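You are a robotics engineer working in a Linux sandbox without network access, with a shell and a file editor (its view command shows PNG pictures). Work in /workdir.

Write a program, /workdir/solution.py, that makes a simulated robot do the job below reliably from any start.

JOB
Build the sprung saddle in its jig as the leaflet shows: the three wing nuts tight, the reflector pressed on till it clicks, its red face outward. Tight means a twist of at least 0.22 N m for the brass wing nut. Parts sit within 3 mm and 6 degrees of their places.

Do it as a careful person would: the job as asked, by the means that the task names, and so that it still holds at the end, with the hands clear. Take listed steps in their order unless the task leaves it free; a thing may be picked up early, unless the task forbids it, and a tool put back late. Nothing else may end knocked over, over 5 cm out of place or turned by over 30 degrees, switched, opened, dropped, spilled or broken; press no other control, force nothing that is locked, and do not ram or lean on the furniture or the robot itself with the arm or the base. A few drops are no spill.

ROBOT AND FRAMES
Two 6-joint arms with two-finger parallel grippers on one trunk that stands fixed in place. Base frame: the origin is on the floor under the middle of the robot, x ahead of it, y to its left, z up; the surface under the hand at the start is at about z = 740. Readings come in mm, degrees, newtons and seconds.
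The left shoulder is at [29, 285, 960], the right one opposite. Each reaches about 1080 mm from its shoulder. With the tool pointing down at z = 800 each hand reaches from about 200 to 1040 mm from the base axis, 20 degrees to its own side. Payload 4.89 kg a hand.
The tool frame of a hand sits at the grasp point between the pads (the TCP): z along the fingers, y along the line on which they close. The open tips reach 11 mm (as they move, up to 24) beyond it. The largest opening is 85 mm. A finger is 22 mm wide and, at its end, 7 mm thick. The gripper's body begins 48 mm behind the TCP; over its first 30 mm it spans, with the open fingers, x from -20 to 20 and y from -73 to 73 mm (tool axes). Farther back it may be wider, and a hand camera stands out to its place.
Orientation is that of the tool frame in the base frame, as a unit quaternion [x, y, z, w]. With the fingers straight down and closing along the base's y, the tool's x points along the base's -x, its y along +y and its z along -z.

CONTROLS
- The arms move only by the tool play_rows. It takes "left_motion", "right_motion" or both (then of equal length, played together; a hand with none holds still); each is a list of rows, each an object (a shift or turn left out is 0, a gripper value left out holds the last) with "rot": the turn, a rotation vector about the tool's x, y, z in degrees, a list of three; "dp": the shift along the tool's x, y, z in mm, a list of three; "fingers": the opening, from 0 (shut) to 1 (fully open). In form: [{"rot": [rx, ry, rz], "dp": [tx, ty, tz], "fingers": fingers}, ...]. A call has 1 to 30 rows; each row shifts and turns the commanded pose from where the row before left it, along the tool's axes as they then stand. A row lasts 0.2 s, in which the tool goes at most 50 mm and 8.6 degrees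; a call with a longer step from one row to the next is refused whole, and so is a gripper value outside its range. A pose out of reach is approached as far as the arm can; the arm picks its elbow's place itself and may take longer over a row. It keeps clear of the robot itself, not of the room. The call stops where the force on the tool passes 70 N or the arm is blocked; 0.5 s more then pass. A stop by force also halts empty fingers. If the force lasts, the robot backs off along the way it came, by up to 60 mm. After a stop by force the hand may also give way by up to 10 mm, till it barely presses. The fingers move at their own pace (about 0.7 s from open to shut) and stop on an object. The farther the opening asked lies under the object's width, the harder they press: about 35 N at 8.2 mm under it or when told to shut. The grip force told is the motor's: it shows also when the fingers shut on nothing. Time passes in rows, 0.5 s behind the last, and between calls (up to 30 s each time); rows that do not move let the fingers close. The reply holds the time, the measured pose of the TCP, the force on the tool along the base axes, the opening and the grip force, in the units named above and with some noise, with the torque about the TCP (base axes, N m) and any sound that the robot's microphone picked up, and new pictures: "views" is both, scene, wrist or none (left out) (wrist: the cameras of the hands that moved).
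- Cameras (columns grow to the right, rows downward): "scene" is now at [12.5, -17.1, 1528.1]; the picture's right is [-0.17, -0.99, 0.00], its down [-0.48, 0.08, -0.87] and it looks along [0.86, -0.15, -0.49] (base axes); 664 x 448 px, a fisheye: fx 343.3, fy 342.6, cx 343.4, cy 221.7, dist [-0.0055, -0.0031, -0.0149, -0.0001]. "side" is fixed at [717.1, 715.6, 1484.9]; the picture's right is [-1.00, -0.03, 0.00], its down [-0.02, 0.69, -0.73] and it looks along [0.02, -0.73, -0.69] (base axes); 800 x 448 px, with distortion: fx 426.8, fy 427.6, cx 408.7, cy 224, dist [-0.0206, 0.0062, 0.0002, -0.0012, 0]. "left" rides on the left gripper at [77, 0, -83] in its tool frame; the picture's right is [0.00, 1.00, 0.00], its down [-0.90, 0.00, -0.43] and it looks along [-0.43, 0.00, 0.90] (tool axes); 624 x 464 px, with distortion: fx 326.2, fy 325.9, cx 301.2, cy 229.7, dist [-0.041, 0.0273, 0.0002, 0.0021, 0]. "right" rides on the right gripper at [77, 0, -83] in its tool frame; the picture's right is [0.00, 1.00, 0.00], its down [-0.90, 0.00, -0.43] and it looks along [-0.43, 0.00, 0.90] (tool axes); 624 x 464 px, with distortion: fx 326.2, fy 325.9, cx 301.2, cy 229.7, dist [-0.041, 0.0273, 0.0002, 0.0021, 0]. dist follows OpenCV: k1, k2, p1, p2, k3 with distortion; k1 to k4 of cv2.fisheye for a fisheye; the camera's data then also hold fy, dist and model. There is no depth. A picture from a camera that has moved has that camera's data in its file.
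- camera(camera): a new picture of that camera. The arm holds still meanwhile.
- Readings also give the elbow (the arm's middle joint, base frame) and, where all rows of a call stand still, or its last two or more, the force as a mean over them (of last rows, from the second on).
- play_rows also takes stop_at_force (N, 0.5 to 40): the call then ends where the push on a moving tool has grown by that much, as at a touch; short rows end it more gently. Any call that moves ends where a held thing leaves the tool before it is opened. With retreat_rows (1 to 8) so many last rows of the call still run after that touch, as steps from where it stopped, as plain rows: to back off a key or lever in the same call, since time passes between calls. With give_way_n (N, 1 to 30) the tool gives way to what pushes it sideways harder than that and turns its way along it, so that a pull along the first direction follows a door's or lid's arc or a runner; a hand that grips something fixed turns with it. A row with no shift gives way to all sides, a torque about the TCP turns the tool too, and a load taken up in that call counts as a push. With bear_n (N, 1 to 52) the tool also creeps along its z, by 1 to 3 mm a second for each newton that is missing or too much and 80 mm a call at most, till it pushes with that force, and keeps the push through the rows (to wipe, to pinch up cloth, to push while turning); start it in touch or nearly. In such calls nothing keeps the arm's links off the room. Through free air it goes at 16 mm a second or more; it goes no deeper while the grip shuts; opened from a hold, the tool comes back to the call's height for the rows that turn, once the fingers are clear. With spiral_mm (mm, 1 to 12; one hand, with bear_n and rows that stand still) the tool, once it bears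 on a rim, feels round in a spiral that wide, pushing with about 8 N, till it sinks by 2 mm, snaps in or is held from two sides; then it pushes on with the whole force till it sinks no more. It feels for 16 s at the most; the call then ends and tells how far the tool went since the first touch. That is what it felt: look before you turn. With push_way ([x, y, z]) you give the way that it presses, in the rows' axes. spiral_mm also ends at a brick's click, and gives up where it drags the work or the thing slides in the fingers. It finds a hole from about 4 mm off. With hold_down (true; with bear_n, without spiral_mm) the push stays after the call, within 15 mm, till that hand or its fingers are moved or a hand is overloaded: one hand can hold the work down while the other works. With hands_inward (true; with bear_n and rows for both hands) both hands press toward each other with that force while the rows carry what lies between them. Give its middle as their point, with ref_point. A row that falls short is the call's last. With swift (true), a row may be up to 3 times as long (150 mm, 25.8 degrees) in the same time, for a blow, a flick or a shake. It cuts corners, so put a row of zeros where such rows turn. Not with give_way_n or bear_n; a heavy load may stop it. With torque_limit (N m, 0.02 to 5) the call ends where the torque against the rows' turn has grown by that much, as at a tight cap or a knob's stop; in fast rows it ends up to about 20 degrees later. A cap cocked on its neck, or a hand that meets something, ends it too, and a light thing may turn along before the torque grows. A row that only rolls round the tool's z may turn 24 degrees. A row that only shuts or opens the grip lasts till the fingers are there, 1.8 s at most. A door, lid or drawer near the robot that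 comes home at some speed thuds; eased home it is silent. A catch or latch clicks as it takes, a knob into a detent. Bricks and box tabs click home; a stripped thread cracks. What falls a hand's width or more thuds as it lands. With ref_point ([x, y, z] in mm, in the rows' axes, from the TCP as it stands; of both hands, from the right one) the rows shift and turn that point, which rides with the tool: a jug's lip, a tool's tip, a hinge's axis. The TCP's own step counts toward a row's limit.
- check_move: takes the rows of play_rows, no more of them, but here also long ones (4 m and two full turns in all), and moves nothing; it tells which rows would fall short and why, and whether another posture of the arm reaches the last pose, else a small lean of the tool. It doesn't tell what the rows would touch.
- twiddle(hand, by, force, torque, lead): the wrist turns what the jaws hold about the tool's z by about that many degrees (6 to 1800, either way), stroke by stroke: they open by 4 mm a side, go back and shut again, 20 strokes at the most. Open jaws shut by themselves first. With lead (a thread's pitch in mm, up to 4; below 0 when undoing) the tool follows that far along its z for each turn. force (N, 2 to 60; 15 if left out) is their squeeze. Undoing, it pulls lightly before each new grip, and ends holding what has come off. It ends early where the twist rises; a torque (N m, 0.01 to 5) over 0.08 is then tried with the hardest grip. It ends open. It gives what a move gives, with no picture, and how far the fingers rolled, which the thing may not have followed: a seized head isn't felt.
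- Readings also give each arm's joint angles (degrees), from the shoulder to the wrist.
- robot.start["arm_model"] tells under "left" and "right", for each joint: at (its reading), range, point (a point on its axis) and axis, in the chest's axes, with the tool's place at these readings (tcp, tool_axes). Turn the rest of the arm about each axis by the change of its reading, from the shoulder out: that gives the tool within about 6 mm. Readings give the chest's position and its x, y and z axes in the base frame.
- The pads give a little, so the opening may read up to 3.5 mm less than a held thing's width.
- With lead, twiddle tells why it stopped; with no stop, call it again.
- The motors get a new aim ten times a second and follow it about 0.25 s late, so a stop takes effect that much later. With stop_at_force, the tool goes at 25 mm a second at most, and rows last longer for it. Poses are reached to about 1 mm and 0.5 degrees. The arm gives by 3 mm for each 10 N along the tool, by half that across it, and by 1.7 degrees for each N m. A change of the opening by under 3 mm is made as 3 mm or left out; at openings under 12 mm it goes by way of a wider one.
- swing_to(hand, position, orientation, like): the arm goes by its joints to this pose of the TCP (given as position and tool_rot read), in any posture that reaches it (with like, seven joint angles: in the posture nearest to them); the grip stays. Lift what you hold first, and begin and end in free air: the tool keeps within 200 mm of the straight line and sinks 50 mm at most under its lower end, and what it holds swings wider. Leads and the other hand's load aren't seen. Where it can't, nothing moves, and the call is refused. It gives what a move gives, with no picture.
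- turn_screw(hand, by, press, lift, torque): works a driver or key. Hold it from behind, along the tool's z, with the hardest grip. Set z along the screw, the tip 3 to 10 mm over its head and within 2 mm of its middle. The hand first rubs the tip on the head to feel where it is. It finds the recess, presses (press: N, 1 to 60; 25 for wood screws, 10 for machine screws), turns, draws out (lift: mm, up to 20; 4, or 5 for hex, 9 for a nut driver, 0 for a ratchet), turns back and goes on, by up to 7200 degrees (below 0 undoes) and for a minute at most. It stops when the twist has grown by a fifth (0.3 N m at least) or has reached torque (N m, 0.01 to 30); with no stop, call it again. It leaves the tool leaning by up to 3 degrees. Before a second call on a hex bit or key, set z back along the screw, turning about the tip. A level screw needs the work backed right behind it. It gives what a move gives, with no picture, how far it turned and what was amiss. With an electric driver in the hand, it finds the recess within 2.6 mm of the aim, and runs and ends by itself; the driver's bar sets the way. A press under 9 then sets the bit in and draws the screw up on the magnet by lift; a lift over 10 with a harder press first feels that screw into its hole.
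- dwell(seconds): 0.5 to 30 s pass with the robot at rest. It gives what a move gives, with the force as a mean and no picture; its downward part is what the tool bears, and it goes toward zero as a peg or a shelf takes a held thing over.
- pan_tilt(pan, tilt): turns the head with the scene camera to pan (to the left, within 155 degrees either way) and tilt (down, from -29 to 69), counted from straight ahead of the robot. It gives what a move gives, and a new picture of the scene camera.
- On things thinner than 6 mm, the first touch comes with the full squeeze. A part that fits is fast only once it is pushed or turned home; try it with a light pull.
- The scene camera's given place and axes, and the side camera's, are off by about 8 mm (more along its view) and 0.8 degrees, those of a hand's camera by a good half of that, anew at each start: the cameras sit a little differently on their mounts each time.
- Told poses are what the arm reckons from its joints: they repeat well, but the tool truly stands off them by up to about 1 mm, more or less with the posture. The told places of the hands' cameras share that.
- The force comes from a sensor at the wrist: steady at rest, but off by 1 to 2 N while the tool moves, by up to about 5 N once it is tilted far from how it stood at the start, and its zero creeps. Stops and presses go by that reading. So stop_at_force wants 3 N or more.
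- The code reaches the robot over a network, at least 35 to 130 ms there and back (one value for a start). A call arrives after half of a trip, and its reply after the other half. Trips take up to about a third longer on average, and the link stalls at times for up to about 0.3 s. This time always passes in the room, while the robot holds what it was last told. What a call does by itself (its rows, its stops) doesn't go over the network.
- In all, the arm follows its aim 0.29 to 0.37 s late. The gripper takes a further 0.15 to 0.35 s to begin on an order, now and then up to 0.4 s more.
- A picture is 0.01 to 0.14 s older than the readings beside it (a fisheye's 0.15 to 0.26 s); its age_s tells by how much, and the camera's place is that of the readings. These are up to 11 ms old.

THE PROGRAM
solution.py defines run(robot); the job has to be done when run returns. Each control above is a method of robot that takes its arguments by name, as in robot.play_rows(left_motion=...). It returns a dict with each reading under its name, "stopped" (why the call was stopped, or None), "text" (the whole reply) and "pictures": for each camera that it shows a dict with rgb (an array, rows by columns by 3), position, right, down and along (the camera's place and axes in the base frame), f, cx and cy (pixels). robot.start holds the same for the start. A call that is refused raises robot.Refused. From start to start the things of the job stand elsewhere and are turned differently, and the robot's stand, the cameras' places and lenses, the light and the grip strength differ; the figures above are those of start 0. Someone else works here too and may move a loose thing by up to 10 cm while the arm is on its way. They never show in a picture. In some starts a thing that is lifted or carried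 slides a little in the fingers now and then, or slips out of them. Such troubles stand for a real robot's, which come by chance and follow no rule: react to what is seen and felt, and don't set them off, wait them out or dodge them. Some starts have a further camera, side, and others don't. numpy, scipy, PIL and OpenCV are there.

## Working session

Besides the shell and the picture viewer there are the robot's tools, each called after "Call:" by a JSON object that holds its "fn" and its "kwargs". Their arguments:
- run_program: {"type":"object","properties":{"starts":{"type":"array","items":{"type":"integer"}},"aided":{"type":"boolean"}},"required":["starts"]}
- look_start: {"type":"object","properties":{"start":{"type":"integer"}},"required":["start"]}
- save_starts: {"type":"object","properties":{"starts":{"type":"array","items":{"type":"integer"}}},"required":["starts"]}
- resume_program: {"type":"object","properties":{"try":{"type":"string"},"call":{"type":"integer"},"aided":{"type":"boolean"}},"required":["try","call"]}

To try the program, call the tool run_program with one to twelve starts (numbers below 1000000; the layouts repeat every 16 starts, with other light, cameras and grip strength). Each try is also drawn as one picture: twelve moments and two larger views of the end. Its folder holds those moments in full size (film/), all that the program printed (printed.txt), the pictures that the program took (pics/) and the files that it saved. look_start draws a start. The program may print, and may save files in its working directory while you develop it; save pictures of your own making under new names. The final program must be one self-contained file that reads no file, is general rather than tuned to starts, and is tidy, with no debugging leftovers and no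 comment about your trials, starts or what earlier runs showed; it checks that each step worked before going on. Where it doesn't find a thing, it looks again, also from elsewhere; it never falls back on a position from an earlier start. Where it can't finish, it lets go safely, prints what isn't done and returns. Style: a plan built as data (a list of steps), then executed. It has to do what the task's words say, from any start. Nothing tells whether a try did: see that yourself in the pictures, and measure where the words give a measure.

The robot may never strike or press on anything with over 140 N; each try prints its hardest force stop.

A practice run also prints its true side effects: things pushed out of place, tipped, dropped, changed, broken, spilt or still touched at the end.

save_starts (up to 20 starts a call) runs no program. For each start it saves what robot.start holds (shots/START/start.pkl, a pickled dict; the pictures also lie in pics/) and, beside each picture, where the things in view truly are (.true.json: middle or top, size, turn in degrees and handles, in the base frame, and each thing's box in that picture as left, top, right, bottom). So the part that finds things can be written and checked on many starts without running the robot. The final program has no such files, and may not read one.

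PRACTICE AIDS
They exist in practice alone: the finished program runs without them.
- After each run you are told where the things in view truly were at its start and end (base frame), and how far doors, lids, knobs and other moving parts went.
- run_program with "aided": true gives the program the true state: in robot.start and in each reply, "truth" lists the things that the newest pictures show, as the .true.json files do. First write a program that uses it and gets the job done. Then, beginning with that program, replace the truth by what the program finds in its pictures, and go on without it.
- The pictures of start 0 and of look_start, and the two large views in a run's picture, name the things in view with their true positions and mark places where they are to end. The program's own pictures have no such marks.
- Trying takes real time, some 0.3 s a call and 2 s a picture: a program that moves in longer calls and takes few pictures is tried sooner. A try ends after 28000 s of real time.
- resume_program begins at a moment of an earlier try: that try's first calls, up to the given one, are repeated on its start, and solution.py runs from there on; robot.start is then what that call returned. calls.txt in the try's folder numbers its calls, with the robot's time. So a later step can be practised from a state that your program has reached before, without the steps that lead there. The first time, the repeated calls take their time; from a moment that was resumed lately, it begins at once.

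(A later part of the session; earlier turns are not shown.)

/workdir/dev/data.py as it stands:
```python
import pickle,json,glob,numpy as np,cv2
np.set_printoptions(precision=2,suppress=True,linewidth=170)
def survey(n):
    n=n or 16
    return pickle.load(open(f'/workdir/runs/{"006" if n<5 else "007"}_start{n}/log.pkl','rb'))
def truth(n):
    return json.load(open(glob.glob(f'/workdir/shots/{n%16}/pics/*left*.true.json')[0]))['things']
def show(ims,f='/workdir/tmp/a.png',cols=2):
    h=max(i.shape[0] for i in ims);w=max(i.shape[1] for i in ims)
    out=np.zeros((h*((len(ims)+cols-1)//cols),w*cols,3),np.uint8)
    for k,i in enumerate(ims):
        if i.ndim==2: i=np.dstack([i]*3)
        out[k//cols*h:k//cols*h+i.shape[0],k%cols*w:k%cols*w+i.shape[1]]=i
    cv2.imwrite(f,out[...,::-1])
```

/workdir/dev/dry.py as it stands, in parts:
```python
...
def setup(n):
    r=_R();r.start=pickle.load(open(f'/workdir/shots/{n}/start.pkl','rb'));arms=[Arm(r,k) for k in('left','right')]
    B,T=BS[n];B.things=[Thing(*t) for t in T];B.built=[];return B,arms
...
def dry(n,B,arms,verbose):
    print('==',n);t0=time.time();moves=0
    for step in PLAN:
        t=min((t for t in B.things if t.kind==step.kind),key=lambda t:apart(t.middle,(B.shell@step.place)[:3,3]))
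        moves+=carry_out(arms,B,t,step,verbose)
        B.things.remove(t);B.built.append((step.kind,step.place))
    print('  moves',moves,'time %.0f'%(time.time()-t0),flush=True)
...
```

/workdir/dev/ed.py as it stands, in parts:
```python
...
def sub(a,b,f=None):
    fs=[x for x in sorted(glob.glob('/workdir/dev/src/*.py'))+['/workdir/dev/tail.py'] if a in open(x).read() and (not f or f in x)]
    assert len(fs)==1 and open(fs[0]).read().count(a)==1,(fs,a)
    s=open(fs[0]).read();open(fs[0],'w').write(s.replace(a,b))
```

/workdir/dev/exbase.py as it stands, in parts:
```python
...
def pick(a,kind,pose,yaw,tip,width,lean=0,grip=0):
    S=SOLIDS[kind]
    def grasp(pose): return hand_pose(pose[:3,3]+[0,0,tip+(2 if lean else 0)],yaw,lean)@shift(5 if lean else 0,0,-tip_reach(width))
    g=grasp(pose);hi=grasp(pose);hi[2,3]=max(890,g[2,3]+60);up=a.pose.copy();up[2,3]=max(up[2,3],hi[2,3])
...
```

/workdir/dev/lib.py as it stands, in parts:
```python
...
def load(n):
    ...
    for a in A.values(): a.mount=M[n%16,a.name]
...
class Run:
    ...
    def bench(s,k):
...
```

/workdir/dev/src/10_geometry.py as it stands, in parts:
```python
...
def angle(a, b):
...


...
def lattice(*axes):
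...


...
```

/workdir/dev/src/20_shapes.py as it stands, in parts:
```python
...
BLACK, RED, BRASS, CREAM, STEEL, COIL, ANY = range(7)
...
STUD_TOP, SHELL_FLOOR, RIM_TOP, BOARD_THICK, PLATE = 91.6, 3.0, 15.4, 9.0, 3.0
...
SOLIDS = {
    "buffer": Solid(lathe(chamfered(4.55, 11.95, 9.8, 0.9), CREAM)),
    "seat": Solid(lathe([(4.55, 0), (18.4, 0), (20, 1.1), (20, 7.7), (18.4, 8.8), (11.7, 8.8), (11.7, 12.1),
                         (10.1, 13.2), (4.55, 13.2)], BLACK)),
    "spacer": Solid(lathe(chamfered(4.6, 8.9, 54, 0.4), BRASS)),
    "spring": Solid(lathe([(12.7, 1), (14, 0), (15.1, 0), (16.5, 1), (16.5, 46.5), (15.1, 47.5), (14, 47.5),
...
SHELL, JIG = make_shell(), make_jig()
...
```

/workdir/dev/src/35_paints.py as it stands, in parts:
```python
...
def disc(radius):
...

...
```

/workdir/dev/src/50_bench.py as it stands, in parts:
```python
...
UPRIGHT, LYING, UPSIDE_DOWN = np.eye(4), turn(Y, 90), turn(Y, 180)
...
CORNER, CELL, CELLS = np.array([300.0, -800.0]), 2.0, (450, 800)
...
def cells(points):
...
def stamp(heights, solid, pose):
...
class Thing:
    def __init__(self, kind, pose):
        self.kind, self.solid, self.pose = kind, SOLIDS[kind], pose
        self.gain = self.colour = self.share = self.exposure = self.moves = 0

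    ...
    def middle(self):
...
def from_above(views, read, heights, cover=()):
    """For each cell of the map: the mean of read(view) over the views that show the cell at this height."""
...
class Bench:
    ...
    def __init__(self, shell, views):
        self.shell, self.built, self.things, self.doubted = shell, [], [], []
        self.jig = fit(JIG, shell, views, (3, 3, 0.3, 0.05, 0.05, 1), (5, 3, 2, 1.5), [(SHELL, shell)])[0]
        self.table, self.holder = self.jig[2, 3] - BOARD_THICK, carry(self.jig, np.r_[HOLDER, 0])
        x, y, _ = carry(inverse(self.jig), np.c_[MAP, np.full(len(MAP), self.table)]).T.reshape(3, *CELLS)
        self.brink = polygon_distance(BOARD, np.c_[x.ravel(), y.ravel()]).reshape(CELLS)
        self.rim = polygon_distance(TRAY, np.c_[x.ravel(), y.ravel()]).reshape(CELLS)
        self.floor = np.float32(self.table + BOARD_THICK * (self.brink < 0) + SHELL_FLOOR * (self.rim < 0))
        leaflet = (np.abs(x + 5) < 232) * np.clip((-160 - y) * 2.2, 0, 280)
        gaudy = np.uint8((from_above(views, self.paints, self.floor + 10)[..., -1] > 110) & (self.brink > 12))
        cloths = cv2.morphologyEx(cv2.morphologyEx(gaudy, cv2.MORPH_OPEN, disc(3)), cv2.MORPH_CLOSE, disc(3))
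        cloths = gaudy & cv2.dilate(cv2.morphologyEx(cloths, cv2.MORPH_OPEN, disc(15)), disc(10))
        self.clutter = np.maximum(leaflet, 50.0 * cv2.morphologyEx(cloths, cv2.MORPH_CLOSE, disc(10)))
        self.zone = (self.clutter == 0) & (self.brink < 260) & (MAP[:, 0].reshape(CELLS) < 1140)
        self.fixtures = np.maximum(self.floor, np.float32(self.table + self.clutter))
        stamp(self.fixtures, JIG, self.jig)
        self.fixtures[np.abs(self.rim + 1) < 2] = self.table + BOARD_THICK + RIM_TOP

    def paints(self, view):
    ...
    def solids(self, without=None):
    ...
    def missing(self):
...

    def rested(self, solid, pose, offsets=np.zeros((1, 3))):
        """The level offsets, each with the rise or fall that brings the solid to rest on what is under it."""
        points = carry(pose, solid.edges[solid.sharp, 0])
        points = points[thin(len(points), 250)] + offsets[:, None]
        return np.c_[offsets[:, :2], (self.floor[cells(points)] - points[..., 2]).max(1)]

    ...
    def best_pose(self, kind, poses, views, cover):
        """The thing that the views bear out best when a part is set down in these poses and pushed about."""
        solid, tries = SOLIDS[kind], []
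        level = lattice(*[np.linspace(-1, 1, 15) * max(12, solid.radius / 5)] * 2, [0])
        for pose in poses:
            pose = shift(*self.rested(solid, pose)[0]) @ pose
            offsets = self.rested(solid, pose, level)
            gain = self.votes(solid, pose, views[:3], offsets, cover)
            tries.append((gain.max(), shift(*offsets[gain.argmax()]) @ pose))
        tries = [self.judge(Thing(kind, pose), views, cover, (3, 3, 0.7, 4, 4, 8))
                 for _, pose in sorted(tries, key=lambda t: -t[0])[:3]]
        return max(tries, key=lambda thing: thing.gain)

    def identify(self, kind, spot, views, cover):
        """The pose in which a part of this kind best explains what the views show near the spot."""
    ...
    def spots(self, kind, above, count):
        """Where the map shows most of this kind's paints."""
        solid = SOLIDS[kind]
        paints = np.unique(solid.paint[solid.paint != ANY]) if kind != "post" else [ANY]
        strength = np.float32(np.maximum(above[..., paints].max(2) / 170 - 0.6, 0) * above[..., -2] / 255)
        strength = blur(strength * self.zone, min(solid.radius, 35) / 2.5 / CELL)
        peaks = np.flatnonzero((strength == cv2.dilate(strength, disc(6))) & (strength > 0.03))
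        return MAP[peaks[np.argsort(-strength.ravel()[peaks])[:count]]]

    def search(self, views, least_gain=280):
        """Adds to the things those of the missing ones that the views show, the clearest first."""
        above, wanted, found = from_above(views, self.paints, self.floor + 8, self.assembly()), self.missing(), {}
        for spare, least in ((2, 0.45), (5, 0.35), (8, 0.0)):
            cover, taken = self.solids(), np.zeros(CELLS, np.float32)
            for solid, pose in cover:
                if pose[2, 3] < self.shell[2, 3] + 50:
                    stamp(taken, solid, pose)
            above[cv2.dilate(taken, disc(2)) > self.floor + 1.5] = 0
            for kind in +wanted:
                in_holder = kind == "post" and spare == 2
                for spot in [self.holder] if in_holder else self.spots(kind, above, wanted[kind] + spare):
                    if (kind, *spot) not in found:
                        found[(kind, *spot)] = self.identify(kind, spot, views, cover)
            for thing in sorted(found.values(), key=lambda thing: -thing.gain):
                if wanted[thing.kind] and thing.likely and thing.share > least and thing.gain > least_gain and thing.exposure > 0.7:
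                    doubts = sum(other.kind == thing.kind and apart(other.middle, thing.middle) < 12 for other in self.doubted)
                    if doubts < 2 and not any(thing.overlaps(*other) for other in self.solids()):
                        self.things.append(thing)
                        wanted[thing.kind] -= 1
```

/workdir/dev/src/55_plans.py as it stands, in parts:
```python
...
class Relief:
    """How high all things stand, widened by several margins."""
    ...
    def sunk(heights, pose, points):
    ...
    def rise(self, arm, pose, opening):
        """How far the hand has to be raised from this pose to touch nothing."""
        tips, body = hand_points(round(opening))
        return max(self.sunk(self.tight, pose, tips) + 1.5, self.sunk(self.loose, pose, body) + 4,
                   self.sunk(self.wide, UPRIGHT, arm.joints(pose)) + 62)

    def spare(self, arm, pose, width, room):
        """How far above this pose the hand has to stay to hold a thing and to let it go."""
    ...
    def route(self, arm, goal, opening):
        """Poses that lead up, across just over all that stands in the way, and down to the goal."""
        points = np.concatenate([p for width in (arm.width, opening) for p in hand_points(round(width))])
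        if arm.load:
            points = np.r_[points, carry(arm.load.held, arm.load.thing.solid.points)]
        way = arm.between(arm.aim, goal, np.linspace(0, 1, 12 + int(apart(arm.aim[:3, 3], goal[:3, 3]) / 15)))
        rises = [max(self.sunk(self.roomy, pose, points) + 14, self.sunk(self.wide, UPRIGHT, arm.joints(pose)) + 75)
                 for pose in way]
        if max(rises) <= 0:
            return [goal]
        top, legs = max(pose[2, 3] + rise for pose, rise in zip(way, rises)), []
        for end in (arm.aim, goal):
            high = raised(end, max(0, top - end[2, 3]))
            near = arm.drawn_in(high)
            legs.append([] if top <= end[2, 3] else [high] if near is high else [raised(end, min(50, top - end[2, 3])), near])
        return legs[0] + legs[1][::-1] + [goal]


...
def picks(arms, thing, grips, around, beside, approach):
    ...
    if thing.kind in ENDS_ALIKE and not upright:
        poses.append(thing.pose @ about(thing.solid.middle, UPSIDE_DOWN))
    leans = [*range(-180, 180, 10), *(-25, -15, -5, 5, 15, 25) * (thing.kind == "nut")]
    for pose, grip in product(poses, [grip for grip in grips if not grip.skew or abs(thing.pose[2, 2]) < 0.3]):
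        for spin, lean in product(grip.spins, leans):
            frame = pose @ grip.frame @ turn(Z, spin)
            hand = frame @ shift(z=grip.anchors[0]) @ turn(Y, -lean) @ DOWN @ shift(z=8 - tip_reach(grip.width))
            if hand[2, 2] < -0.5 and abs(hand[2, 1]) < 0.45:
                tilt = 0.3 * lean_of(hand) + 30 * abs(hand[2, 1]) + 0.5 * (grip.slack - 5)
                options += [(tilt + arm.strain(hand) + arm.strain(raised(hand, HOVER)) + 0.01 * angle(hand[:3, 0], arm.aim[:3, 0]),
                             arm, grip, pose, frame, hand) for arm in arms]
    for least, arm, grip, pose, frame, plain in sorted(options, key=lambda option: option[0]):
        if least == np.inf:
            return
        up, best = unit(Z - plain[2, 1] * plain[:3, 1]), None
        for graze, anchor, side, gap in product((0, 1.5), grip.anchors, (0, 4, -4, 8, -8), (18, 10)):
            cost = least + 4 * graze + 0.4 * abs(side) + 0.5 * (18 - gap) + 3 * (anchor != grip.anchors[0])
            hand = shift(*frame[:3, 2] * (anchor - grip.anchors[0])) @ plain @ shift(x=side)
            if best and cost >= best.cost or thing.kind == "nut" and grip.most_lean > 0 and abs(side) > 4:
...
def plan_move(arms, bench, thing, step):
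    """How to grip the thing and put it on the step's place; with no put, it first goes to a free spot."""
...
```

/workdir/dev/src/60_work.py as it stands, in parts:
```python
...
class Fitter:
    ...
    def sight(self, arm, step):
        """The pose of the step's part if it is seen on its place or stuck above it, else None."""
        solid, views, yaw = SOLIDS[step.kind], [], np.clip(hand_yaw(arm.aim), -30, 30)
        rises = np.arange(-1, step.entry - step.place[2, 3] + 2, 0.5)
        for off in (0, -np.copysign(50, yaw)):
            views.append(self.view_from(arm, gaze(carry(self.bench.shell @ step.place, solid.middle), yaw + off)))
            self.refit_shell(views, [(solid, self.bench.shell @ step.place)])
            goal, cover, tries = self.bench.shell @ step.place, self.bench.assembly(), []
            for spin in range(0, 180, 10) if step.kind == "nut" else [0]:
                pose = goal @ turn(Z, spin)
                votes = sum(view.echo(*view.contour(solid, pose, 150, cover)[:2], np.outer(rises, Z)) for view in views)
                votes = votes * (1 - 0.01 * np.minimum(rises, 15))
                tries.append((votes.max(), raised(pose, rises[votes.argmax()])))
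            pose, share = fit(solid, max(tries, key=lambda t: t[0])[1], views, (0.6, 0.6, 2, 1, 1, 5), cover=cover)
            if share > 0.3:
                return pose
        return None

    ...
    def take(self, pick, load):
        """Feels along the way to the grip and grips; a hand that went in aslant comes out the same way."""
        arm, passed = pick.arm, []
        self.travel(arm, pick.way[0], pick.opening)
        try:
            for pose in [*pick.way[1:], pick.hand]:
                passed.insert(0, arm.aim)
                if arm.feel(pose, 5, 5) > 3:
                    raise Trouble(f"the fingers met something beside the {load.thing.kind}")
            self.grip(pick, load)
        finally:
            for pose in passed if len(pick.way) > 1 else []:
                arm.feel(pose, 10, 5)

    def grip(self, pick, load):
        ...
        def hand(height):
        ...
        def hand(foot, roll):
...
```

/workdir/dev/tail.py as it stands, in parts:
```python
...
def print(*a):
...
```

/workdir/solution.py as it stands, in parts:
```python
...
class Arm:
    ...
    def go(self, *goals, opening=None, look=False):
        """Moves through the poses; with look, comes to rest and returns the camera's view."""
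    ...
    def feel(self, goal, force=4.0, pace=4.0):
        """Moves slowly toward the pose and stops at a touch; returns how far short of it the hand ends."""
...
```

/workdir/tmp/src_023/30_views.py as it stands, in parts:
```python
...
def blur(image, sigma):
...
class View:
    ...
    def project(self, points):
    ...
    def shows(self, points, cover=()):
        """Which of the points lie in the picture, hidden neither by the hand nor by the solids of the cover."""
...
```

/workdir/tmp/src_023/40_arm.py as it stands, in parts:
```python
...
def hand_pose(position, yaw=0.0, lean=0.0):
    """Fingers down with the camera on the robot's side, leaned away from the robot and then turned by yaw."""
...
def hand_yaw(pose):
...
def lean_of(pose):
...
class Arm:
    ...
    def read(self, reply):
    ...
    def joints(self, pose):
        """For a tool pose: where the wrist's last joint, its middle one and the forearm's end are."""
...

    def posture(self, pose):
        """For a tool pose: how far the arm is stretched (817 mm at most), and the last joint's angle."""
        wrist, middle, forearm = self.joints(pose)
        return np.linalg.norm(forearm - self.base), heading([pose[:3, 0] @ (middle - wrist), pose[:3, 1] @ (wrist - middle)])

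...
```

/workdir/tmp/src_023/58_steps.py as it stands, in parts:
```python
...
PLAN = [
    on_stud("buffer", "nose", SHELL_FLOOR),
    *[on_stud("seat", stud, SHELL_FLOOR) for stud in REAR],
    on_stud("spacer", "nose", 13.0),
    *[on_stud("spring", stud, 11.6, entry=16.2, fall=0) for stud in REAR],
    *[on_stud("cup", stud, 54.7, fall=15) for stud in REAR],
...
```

View /workdir/tmp/a.png

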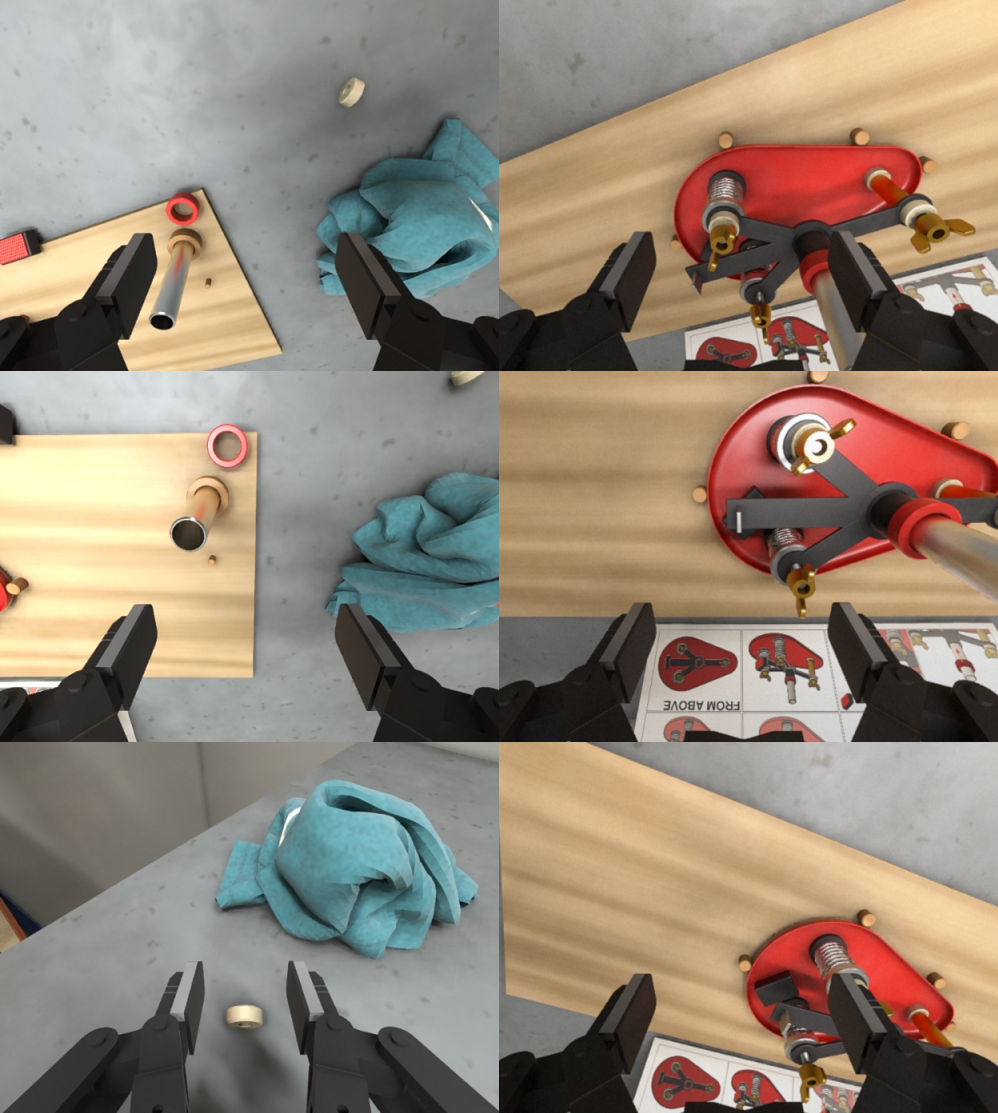

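```bash
cd /workdir; cat dev/dry.py | head -30; cat > tmp/v3.py <<'E'
exec(open('/workdir/dev/dry.py').read().split("if __name__")[0])
np.set_printoptions(precision=1,suppress=True,linewidth=200)
R=Run('026_start49');B=R.bench(115);arms=setup(1)[1]
P=hand_pose((626,504.3,784.1),-136,60);J=arms[0].joints(P);print(J, B.fixtures[cells(J)], Relief(B).wide[cells(J)],arms[0].posture(P))
print(R.views[115]['pose'])
T=R.views[115]['truth'];T=T.get('things',T) if isinstance(T,dict) else T
for x in T: print(x['name'],x.get('centre'),x.get('size'))
im=np.uint8(np.clip((Relief(B).tight-740)*2,0,255));im=cv2.cvtColor(im,cv2.COLOR_GRAY2BGR)
for p in [*J,arms[0].base]: c=cells(p);cv2.circle(im,(int(c[1]),int(c[0])),4,(0,0,255),-1)
cv2.imwrite('tmp/a.png',im[::-1,::-1])
E
python tmp/v3.py; grep -n -A3 -B1 '^ *25[45]' runs/026_start49/calls.txt | cut -c1-300; grep -l 'arm was blocked' runs/*/trace.txt; grep -h 'arm was blocked' runs/*/trace.txt | cut -c1-130
```

```text
import os;os.environ['OPENBLAS_NUM_THREADS']='1'
exec(open('/workdir/dev/lib.py').read());cv2.setNumThreads(1)
BS=pickle.load(open('/workdir/dev/benches.pkl','rb'))
class _R: pass
def setup(n):
    r=_R();r.start=pickle.load(open(f'/workdir/shots/{n}/start.pkl','rb'));arms=[Arm(r,k) for k in('left','right')]
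    B,T=BS[n];B.things=[Thing(*t) for t in T];B.built=[];return B,arms
def carry_out(arms,B,t,step,verbose,lim=(40,75)):
    for k in range(4):
        t1=time.time();m=plan_move(arms,B,t,step)
        if not m.pick: print('  NO PLAN',step.name,t.middle.round(),'tilt',round(angle(t.pose[:3,2],Z)),t.pose[:3,2]);return 0
        pick,ld,direct=m.pick,m.load,bool(m.put);rel=Relief(B,t)
        put=m.put or setting(pick.arm,ld,B,rel,free_spot(B,rel,t.solid))
        if verbose or m.cost>lim[not direct]: print(f"  {step.name:30s} {t.middle.round()} tilt {angle(t.pose[:3,2],Z):3.0f} {pick.arm.name:5s} pick {pick.cost:3.0f} w {pick.grip.width} lean {lean_of(pick.hand):2.0f} yaw {hand_yaw(pick.hand):4.0f} gap {pick.opening-pick.grip.width:.0f} | {'put' if direct else 'SET'} {put.cost:3.0f} lean {lean_of(put.hand):2.0f} yaw {hand_yaw(put.hand):4.0f} spare {put.spare:.0f} tilt {angle((put.hand@ld.held)[:3,2],Z):.0f} {time.time()-t1:.1f}s")
        if direct: return k+1
        t.pose=put.hand@ld.held;t.moves+=1;B.settle(t,TOPPLES.get(t.kind,0)+5)
    print('  ENDLESS',step.name);return 0
def dry(n,B,arms,verbose):
    print('==',n);t0=time.time();moves=0
    for step in PLAN:
        t=min((t for t in B.things if t.kind==step.kind),key=lambda t:apart(t.middle,(B.shell@step.place)[:3,3]))
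        moves+=carry_out(arms,B,t,step,verbose)
        B.things.remove(t);B.built.append((step.kind,step.place))
    print('  moves',moves,'time %.0f'%(time.time()-t0),flush=True)
if __name__=='__main__' and len(sys.argv)>1:
  for n in map(int,sys.argv[1:]): dry(n,*setup(n),len(sys.argv)==2)
[[776.8 649.9 905.1]
 [731.3 625.7 990.8]
 [668.9 743.2 990.8]] [738.9 788.9 738.9] [788.9 788.9 738.9] (np.float64(690.1664058423285), np.float64(171.81766715985037))
[[  0.4   0.7   0.6 626.3]
 [  0.3  -0.7   0.6 504. ]
 [  0.9   0.   -0.5 816.4]
 [  0.    0.    0.    1. ]]
rubber spring seat [785.0, -108.0, 758.0] [40.0, 40.0, 13.0]
coil spring [785.0, -109.0, 784.0] [34.0, 34.0, 48.0]
spring cup [785.0, -108.0, 810.0] [38.0, 38.0, 12.0]
rubber spring seat [875.0, -108.0, 758.0] [40.0, 40.0, 13.0]
coil spring [876.0, -108.0, 784.0] [34.0, 34.0, 48.0]
spring cup [875.0, -108.0, 810.0] [38.0, 38.0, 12.0]
cream rubber buffer [785.0, -108.0, 825.0] [24.0, 23.0, 10.0]
cream rubber buffer [636.0, 514.0, 751.0] [24.0, 23.0, 10.0]
cream rubber buffer [829.0, 41.0, 757.0] [24.0, 23.0, 10.0]
cream rubber buffer [829.0, 40.0, 825.0] [24.0, 23.0, 10.0]
brass nose spacer [829.0, 40.0, 789.0] [18.0, 17.0, 54.0]
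black saddle frame [830.0, -53.0, 833.0] [216.0, 119.0, 34.0]
seat post [735.0, 305.0, 801.0] [22.0, 22.0, 105.0]
red post collar [691.0, 324.0, 756.0] [34.0, 32.0, 14.0]
brass wing nut [604.0, -262.0, 751.0] [38.0, 19.0, 22.0]
brass wing nut [842.0, -398.0, 760.0] [38.0, 19.0, 22.0]
253-253 626.2 s play_rows
254:254 629.2 s play_rows
255:255 633.1 s play_rows
256-256 634.3 s play_rows
257-257 635.2 s play_rows
258-258 640.1 s play_rows
runs/026_start49/trace.txt
 633.1 c255    STOP stopped in row 11 (left hand): the arm was blocked (forearm on something outside); the commanded pose is now t
 660.1 c263    STOP stopped in row 12 (left hand): the arm was blocked (forearm on something outside); the commanded pose is now t
 685.4 c271    STOP stopped in row 12 (left hand): the arm was blocked (forearm on something outside); the commanded pose is now t
 711.4 c279    STOP stopped in row 12 (left hand): the arm was blocked (forearm on something outside); the commanded pose is now t
```

```bash
cd /workdir; ls shots | tr '\n' ' '; ls shots/1 shots/1/pics; cat > tmp/v4.py <<'E'
import cv2,numpy as np,glob
ims=[]
for n in range(16):
    f=glob.glob(f'shots/{n}/pics/*scene.png')[0];im=cv2.resize(cv2.imread(f),(332,224),interpolation=cv2.INTER_AREA);cv2.putText(im,str(n),(5,20),0,.7,(0,0,255),2);ims.append(im)
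cv2.imwrite('tmp/a.png',np.vstack([np.hstack(ims[i:i+4]) for i in range(0,16,4)]))
E
python tmp/v4.py
```

```text
0 1 10 11 12 13 14 15 16 17 2 21 3 32 4 5 6 7 8 9 shots/1:
pics
start.pkl

shots/1/pics:
000_left.json
000_left.png
000_left.true.json
000_right.json
000_right.png
000_right.true.json
000_scene.json
000_scene.png
000_scene.true.json
000_side.json
000_side.png
000_side.true.json
```

View /workdir/tmp/a.png

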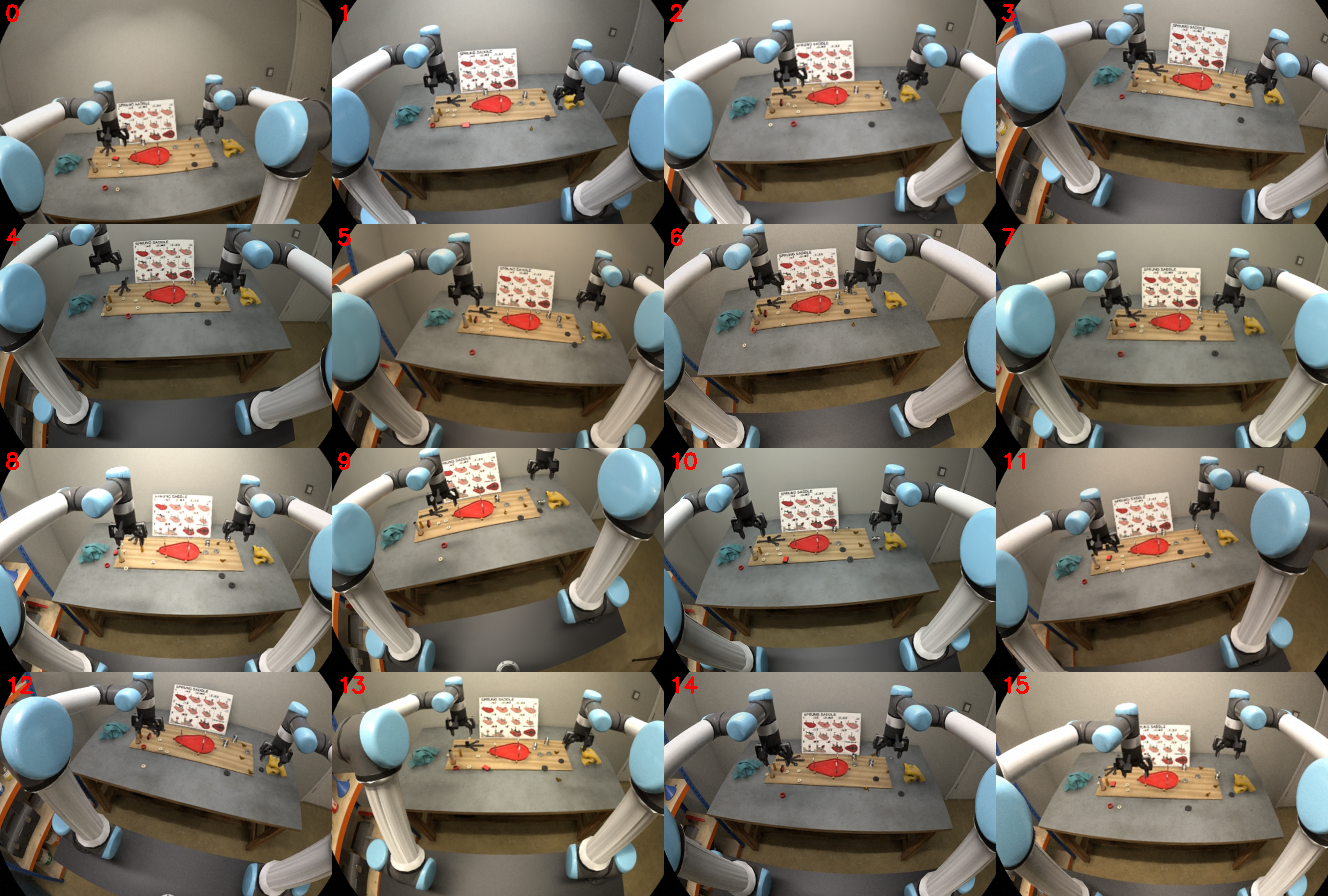

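View /workdir/shots/1/pics/000_scene.png

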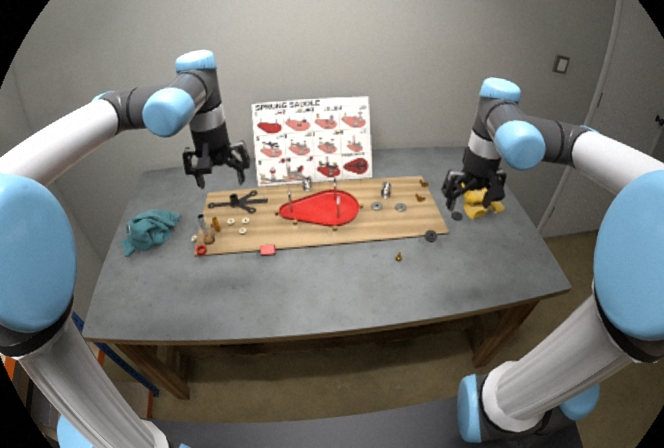

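```bash
cd /workdir; cat > tmp/v5.py <<'E'
exec(open('/workdir/dev/lib.py').read())
np.set_printoptions(precision=1,suppress=True,linewidth=200)
R=Run('026_start49');B=R.bench(115)
for side in (1,-1):
  G=lattice(np.arange(600,950,6),side*np.arange(450,800,6),np.arange(745,900,5));ok=np.ones(len(G),bool);n=np.zeros(len(G))
  for k in list(range(22))+[111,112,113,114,115,116]:
    v=R[k];rgb=v.rgb.astype(float)+8
    m=(rgb[...,1]>1.25*rgb[...,0]) if side>0 else (rgb[...,1]>1.6*rgb[...,2])
    m=cv2.dilate(cv2.morphologyEx(np.uint8(m),cv2.MORPH_CLOSE,disc(8)),disc(2))
    s=v.shows(G);u=v.project(G[s]).astype(int);n+=s
    ok[np.flatnonzero(s)[m[u[:,1],u[:,0]]==0]]=False
  H=G[ok&(n>=2)];print(side,H.min(0),H.max(0),[(z,int((H[:,2]==z).sum())) for z in range(745,900,10)]); print(H[H[:,2]>=H[:,2].max()-10].mean(0))
E
python tmp/v5.py; ls runs/026_start49/film; cat shots/1/pics/000_side.true.json | head -c 600
```

```text
1 [684. 450. 745.] [900. 648. 895.] [(745, 823), (755, 786), (765, 720), (775, 654), (785, 566), (795, 489), (805, 424), (815, 347), (825, 279), (835, 218), (845, 163), (855, 109), (865, 70), (875, 49), (885, 36), (895, 30)]
[709.7 466.  889.7]
-1 [ 696. -708.  745.] [ 924. -450.  895.] [(745, 556), (755, 527), (765, 485), (775, 428), (785, 373), (795, 310), (805, 256), (815, 213), (825, 165), (835, 122), (845, 84), (855, 70), (865, 48), (875, 33), (885, 20), (895, 18)]
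[ 713.7 -532.9  889.8]
00_0s.png
01_36s.png
02_101s.png
03_139s.png
04_205s.png
05_292s.png
06_404s.png
07_558s.png
08_773s.png
09_904s.png
10_1062s.png
11_1218s.png
{"time_s": 0.0, "things": [{"name": "rubber spring seat", "centre": [670.0, -383.0, 753.0], "size": [40.0, 40.0, 13.0], "yaw": -58.0, "tilt": 19, "foot_top_z": [738.0, 768.0], "box": [428, 351, 447, 370]}, {"name": "coil spring", "centre": [949.0, -19.0, 773.0], "size": [34.0, 34.0, 48.0], "yaw": 4.0, "tilt": 0, "foot_top_z": [749.0, 797.0], "box": [461, 190, 475, 209]}, {"name": "spring cup", "centre": [820.0, -240.0, 755.0], "size": [38.0, 38.0, 12.0], "yaw": -90.0, "tilt": 0, "foot_top_z": [749.0, 761.0], "box": [457, 277, 474, 292]}, {"name": "rubber spring seat", "centre": [754.0, -508.0,
```

View /workdir/runs/026_start49/film.png

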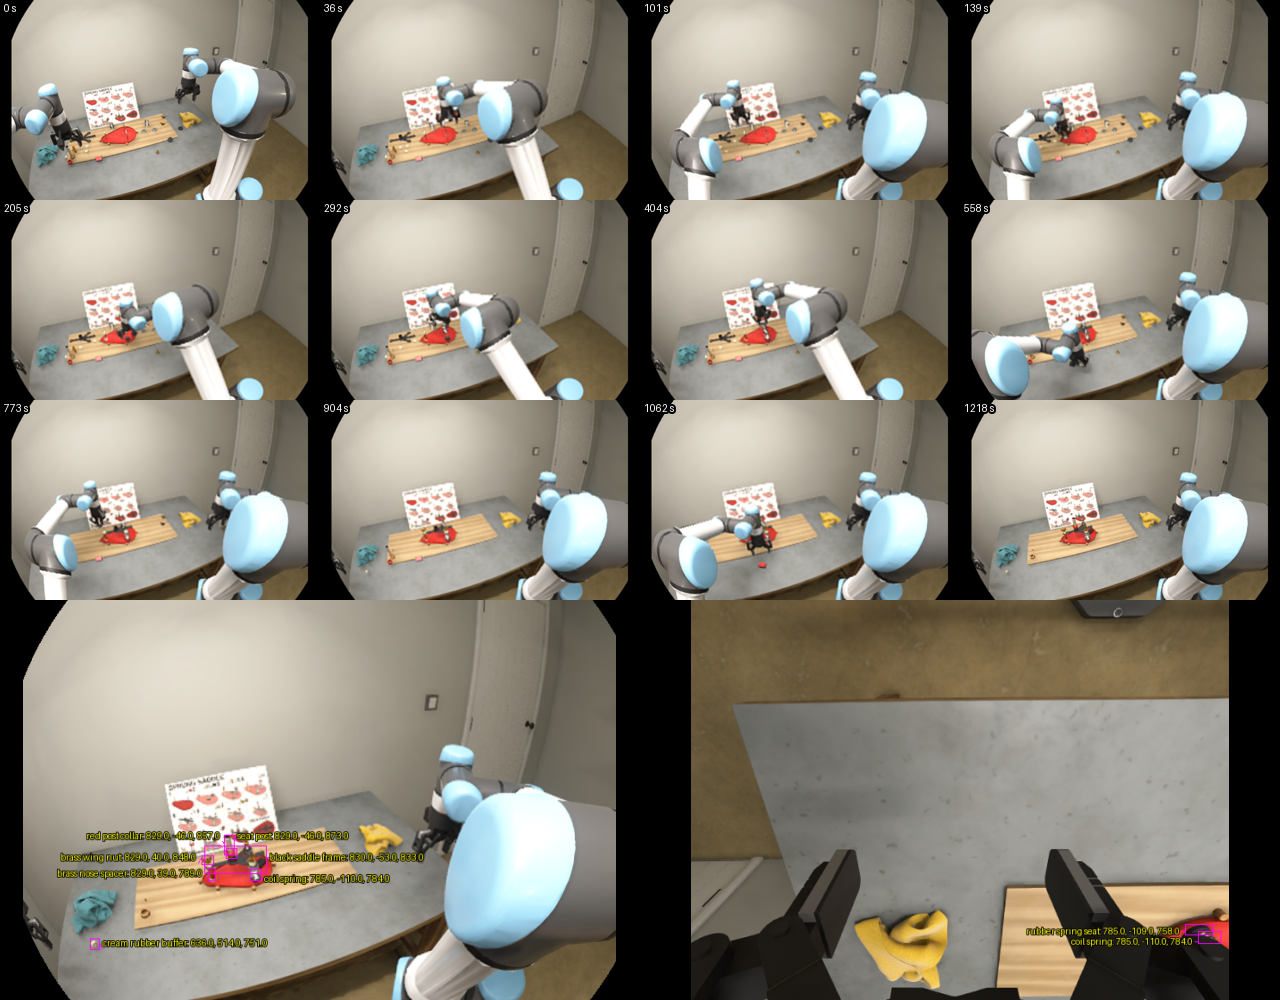

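```bash
cd /workdir; cat dev/src/*.py > solution.py; cat >> solution.py <<'E'

def run(robot):
    np.set_printoptions(precision=0,suppress=True)
    a=Arm(robot,"left")
    robot.pan_tilt(pan=35,tilt=40)
    a.go(hand_pose((600,450,1000)))
    a.go(hand_pose((626,504,950),-136,60),opening=42)
    for z in (880,816,800,790,780,770):
        p=hand_pose((626,504,z),-136,60);s=a.feel(p,5,5)
        print(z,round(s),a.pose[:3,3],a.reply["left_joint angles"],a.reply["left_elbow"],a.joints(a.pose).ravel(),round(a.posture(a.pose)[1]),a.reply["stopped"])
        if s or z==770: robot.camera(camera="scene");robot.camera(camera="side");break
    a.go(hand_pose((626,504,950),-136,60))
E
```

```text
(no output)
```

Call:
{"fn": "run_program", "kwargs": {"starts": [49], "aided": true}}

```text
start 49: the program ran to its end; ended at 22 s after 12 calls; force stops 0; side effects: none; picture: runs/027_start49/film.png
truly, at the start (base frame, mm): rubber spring seat middle [671.0, -383.0, 753.0], turned -58.0 degrees; coil spring middle [949.0, -19.0, 773.0], turned 4.0 degrees; spring cup middle [820.0, -240.0, 755.0], turned -90.0 degrees; rubber spring seat middle [755.0, -508.0, 746.0], turned 58.0 degrees; coil spring middle [881.0, -284.0, 773.0], turned 140.0 degrees; spring cup middle [806.0, -319.0, 755.0], turned 167.0 degrees; cream rubber buffer middle [806.0, 240.0, 754.0], turned -129.0 degrees; cream rubber buffer middle [748.0, 359.0, 750.0], turned 68.0 degrees; cream rubber buffer middle [759.0, 197.0, 754.0], turned 179.0 degrees; cream rubber buffer middle [804.0, 190.0, 754.0], turned -63.0 degrees; brass nose spacer middle [777.0, 281.0, 776.0], turned 72.0 degrees; black saddle frame middle [902.0, 229.0, 766.0], turned -90.0 degrees; seat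 post middle [735.0, 305.0, 801.0], turned -90.0 degrees; red post collar middle [691.0, 324.0, 756.0], turned -97.0 degrees; brass wing nut middle [604.0, -262.0, 751.0], turned 162.0 degrees; brass wing nut middle [842.0, -398.0, 760.0], turned 44.0 degrees
truly, at the end (base frame, mm): rubber spring seat middle [671.0, -383.0, 753.0], turned -58.0 degrees; coil spring middle [949.0, -19.0, 773.0], turned 4.0 degrees; spring cup middle [820.0, -240.0, 755.0], turned -90.0 degrees; rubber spring seat middle [755.0, -508.0, 746.0], turned 58.0 degrees; coil spring middle [881.0, -284.0, 773.0], turned 140.0 degrees; spring cup middle [806.0, -319.0, 755.0], turned 167.0 degrees; cream rubber buffer middle [806.0, 240.0, 754.0], turned -129.0 degrees; cream rubber buffer middle [748.0, 359.0, 750.0], turned 68.0 degrees; cream rubber buffer middle [759.0, 197.0, 754.0], turned 179.0 degrees; cream rubber buffer middle [804.0, 190.0, 754.0], turned -63.0 degrees; brass nose spacer middle [777.0, 281.0, 776.0], turned 72.0 degrees; black saddle frame middle [902.0, 229.0, 766.0], turned -90.0 degrees; seat post middle [735.0, 305.0, 801.0], turned -90.0 degrees; red post collar middle [691.0, 324.0, 756.0], turned -97.0 degrees; brass wing nut middle [604.0, -262.0, 751.0], turned 162.0 degrees; brass wing nut middle [842.0, -398.0, 760.0], turned 44.0 degrees
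880 0 [626. 504. 881.] [-28.0, 50.1, 0.0, 61.7, 52.6, 76.3, -171.9] [350.9, 566.8, 1232.9] [ 778.  650. 1001.  732.  626. 1087.  670.  743. 1087.] 172 None
816 0 [626. 504. 816.] [-28.0, 54.2, 0.0, 64.1, 59.2, 76.3, -171.9] [367.9, 576.1, 1208.0] [ 777.  649.  936.  732.  625. 1022.  670.  743. 1022.] 172 None
800 0 [626. 504. 800.] [-28.0, 55.4, 0.0, 64.5, 60.8, 76.3, -171.9] [372.1, 578.0, 1201.1] [ 777.  649.  920.  732.  625. 1006.  670.  743. 1006.] 172 None
790 0 [626. 504. 790.] [-28.0, 56.1, 0.0, 64.6, 61.6, 76.3, -171.9] [375.0, 579.0, 1197.0] [777. 649. 911. 732. 625. 996. 670. 743. 996.] 172 None
780 0 [626. 504. 780.] [-28.0, 56.9, 0.0, 64.8, 62.6, 76.3, -171.8] [377.9, 581.0, 1192.0] [777. 650. 901. 732. 626. 987. 669. 743. 987.] 172 None
770 5 [626. 504. 775.] [-28.0, 57.0, 0.0, 65.2, 63.5, 76.3, -171.7] [377.9, 581.0, 1192.0] [777. 649. 898. 731. 624. 983. 668. 742. 983.] 172 stopped in row 2 (left hand): the force on the tool changed by as much as was asked; the commanded pose now lies on the row's line, as far along as the tool got
```

```bash
cd /workdir; cat > tmp/v3.py <<'E'
exec(open('/workdir/dev/dry.py').read().split("if __name__")[0])
np.set_printoptions(precision=1,suppress=True,linewidth=200)
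R=Run('026_start49');B=R.bench(115);arms=setup(1)[1]
P=R.views[115]['pose'].copy();P[2,3]=784.1;J=arms[0].joints(P);print(J, B.fixtures[cells(J)], Relief(B).wide[cells(J)],arms[0].posture(P),arms[0].base)
s=pickle.load(open('shots/1/start.pkl','rb'));print(s['arm_model']['left'])
# lowest joints in any logged view
out=[]
for f in sorted(glob.glob('runs/02[1-6]*/log.pkl'))+sorted(glob.glob('runs/01[89]*/log.pkl')):
    for k,l in enumerate(pickle.load(open(f,'rb'))['views']):
        J=arms[l['arm']=='right'].joints(l['pose']);out.append((round(J[:,2].min()),f.split('/')[1],k,l['tag'],J[2].round().tolist()))
for o in sorted(out)[:25]: print(o)
E
python tmp/v3.py
```

```text
[[474.8 358.7 904.5]
 [418.9 348.7 822.2]
 [395.6 479.7 822.2]] [738.9 738.9 738.9] [738.9 738.9 738.9] (np.float64(367.78577702042907), np.float64(161.50277574300773)) [ 59.9 420.  960. ]
{'at': [10.36, 15.32, 0.0, 85.62, 100.94, 90.01, 10.36], 'range': [[-170.0, 170.0], [-95.0, 112.0], [0.0, 0.0], [2.0, 164.0], [-66.0, 273.0], [-170.0, 170.0], [-175.0, 175.0]], 'point': [[60.0, 420.0, 0.0], [35.2, 284.2, 0.0], [35.2, 284.2, 0.0], [169.2, 392.9, 409.9], [547.8, 323.7, 335.5], [525.0, 198.8, 335.5], [623.3, 180.8, 235.5]], 'axis': [[0.0, 0.0, -1.0], [0.1798, 0.9837, 0.0], [0.0, 0.0, 0.0], [0.1798, 0.9837, 0.0], [-0.1798, -0.9837, 0.0], [0.9837, -0.1798, 0.0001], [-0.0001, -0.0001, 1.0]], 'slides': [False, False, False, False, False, False, False], 'tcp': [623.4, 180.9, 93.5], 'tool_axes': [[-1.0, 0.0, -0.0001], [0.0, 1.0, 0.0001], [0.0001, 0.0001, -1.0]]}
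(855, '026_start49', 115, 'inspect', [396.0, 480.0, 855.0])
(855, '026_start49', 127, 'inspect', [396.0, 479.0, 855.0])
(857, '026_start49', 119, 'inspect', [395.0, 480.0, 857.0])
(857, '026_start49', 123, 'inspect', [400.0, 476.0, 857.0])
(874, '025_start41', 87, 'set_down', [398.0, 252.0, 874.0])
(877, '026_start49', 114, 'inspect', [456.0, 438.0, 877.0])
(877, '026_start49', 122, 'inspect', [461.0, 435.0, 877.0])
(878, '019_start11', 63, 'set_down', [423.0, -242.0, 878.0])
(878, '022_start22', 80, 'set_down', [417.0, -243.0, 878.0])
(878, '025_start38', 140, 'set_down', [419.0, -240.0, 878.0])
(878, '026_start49', 118, 'inspect', [456.0, 439.0, 878.0])
(878, '026_start49', 126, 'inspect', [460.0, 437.0, 878.0])
(879, '021_start6', 93, 'set_down', [419.0, -243.0, 879.0])
(886, '022_start31', 105, 'set_down', [427.0, -193.0, 886.0])
(886, '025_start42', 317, 'set_down', [427.0, -194.0, 886.0])
(887, '019_start10', 121, 'set_down', [427.0, -196.0, 887.0])
(887, '022_start78', 41, 'inspect', [725.0, -127.0, 887.0])
(890, '026_start45', 37, 'inspect', [515.0, -432.0, 890.0])
(893, '025_start40', 299, 'inspect', [438.0, 92.0, 893.0])
(893, '025_start41', 171, 'inspect', [397.0, 508.0, 893.0])
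(894, '025_start41', 77, 'set_down', [406.0, -243.0, 894.0])
(896, '019_start10', 62, 'set_down', [436.0, -186.0, 896.0])
(898, '025_start36', 188, 'inspect', [566.0, -191.0, 898.0])
(898, '026_start51', 108, 'inspect', [516.0, 153.0, 898.0])
(899, '025_start38', 143, 'set_down', [428.0, -235.0, 899.0])
```

```bash
cd /workdir; cp -r dev/src tmp/src_026; cat dev/ed.py; cat > tmp/e1.py <<'E'
exec(open('/workdir/dev/ed.py').read())
sub('''            if share > 0.3:
                return pose''','''            if share > (0.23 if solid.main_paint == COIL else 0.42):
                return pose''')
sub('''                   self.sunk(self.wide, UPRIGHT, arm.joints(pose)) + 62)''','''                   self.sunk(self.wide, UPRIGHT, arm.underside(pose)))''')
sub('''        rises = [max(self.sunk(self.roomy, pose, points) + 14, self.sunk(self.wide, UPRIGHT, arm.joints(pose)) + 75)
                 for pose in way]''','''        rises = [max(self.sunk(self.roomy, pose, points), self.sunk(self.wide, UPRIGHT, arm.underside(pose))) + 14
                 for pose in way]''')
sub('''    def posture(self, pose):''','''    def underside(self, pose):
        """For a tool pose: how low the housings of these joints reach, with a little to spare."""
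        return self.joints(pose) - np.outer((62, 62, 94), Z)

    def posture(self, pose):''')
sub('''        self.kind, self.solid, self.pose = kind, SOLIDS[kind], pose
''','''        self.kind, self.solid, self.pose, self.balked = kind, SOLIDS[kind], pose, []
''')
sub('''0.5 * (grip.slack - 5)
''','''0.5 * (grip.slack - 5)
                tilt += sum(40 for old in thing.balked if abs(old[:3, 1] @ hand[:3, 1]) > 0.85 and old[:3, 2] @ hand[:3, 2] > 0.9)
''')
sub('''                if arm.feel(pose, 5, 5) > 3:
''','''                if arm.feel(pose, 5, 5) > 3:
                    load.thing.balked.append(pick.hand)
''')
sub('''    def rested(self, solid, pose, offsets=np.zeros((1, 3))):''','''    def rested(self, solid, pose, offsets=np.zeros((1, 3)), perched=False):''')
sub('''        return np.c_[offsets[:, :2], (self.floor[cells(points)] - points[..., 2]).max(1)]''',
'''        ground = self.ledges if perched else self.floor
        return np.c_[offsets[:, :2], (ground[cells(points)] - points[..., 2]).max(1)]''')
sub('''        self.fixtures = np.maximum(self.floor, np.float32(self.table + self.clutter))
        stamp(self.fixtures, JIG, self.jig)
        self.fixtures[np.abs(self.rim + 1) < 2] = self.table + BOARD_THICK + RIM_TOP
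''','''        self.ledges = np.where(np.abs(self.rim + 1) < 2, np.float32(self.jig[2, 3] + RIM_TOP), self.floor)
        self.fixtures = np.maximum(self.ledges, np.float32(self.table + self.clutter))
        stamp(self.fixtures, JIG, self.jig)
''')
sub('''            offsets = self.rested(solid, pose, level)
''','''            offsets = np.unique(np.r_[self.rested(solid, pose, level), self.rested(solid, pose, level, True)], axis=0)
''')
sub('''        strength = blur(strength * self.zone, min(solid.radius, 35) / 2.5 / CELL)
''','''        return self.peaks(strength, min(solid.radius, 35), count)

    def peaks(self, strength, size, count):
        strength = blur(strength * self.zone, size / 2.5 / CELL)
''')
sub('''    def search(self, views, least_gain=280):''','''    def bores(self, views):
        """Where the post may stand on end: its chrome mirrors what is around, but its bore shows dark."""
        black = from_above(views, self.paints, self.floor + SOLIDS["post"].high[2])[..., BLACK]
        return self.peaks(np.maximum(black / 170 - 0.6, 0), 10, 3)

    def search(self, views, least_gain=280):''')
sub('''                in_holder = kind == "post" and spare == 2
                for spot in [self.holder] if in_holder else self.spots(kind, above, wanted[kind] + spare):
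''','''                spots = self.spots(kind, above, wanted[kind] + spare)
                if kind == "post":
                    spots = [self.holder] if spare == 2 else [*self.bores(views), *spots]
                for spot in spots:
''')
E
python tmp/e1.py; cat > tmp/v6.py <<'E'
exec(open('/workdir/dev/dry.py').read().split("if __name__")[0])
np.set_printoptions(precision=1,suppress=True,linewidth=200)
def d(t): return f"{t.kind} {t.middle.round()} tilt {angle(t.pose[:3,2],Z):.0f} s {t.share:.2f} g {t.gain:.0f} c {t.colour:.2f} e {t.exposure:.1f}"
for r,k,kind,spot in [('026_start47',125,'post',(778,321,801)),('026_start48',24,'buffer',(830,135,769))]:
    R=Run(r);B=R.bench(k)
    for n in (3,7):
        V=[R[j] for j in range(k,k+n)];t0=time.time()
        if kind=='post': print(B.bores(V))
        t=B.identify(kind,np.array(spot,float),V,B.solids());print(r,n,d(t),'%.1fs'%(time.time()-t0))
        B.search(V);print('   ',dict(B.missing()),d(B.things[-1]))
        if not B.missing(): 
            t=B.things[-1];arms=setup(int(r.split('start')[1])%16)[1];step=PLAN[len(B.built)];m=plan_move(arms,B,t,step)
            print('    ',step.name,m.pick and (f'cost {m.cost:.0f} {m.pick.arm.name} w {m.pick.grip.width:.0f} lean {lean_of(m.pick.hand):.0f} yaw {hand_yaw(m.pick.hand):.0f}',bool(m.put)));break
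E
python tmp/v6.py
```

```text
import glob
def sub(a,b,f=None):
    fs=[x for x in sorted(glob.glob('/workdir/dev/src/*.py'))+['/workdir/dev/tail.py'] if a in open(x).read() and (not f or f in x)]
    assert len(fs)==1 and open(fs[0]).read().count(a)==1,(fs,a)
    s=open(fs[0]).read();open(fs[0],'w').write(s.replace(a,b))
[[827. 107.]
 [789.  69.]
 [799. 113.]]
026_start47 3 post [778. 321. 801.] tilt 0 s 0.56 g 1218 c 0.11 e 2.0 0.6s
    {'post': 1} reflector [775. 396. 758.] tilt 92 s 0.00 g 0 c 0.00 e 0.0
[[809.  15.]
 [779. 323.]
 [827.  27.]]
026_start47 7 post [778. 321. 801.] tilt 0 s 0.55 g 944 c 0.10 e 3.4 1.0s
    {} post [778. 321. 801.] tilt 0 s 0.55 g 940 c 0.10 e 3.4
     post in the socket ('cost 2 left w 22 lean 0 yaw 0', True)
026_start48 3 buffer [830. 134. 768.] tilt 2 s 0.76 g 1037 c 0.20 e 3.0 0.5s
    {} buffer [830. 134. 768.] tilt 2 s 0.76 g 1031 c 0.20 e 3.0
     buffer on the nose stud ('cost 18 left w 24 lean 2 yaw -75', True)
```

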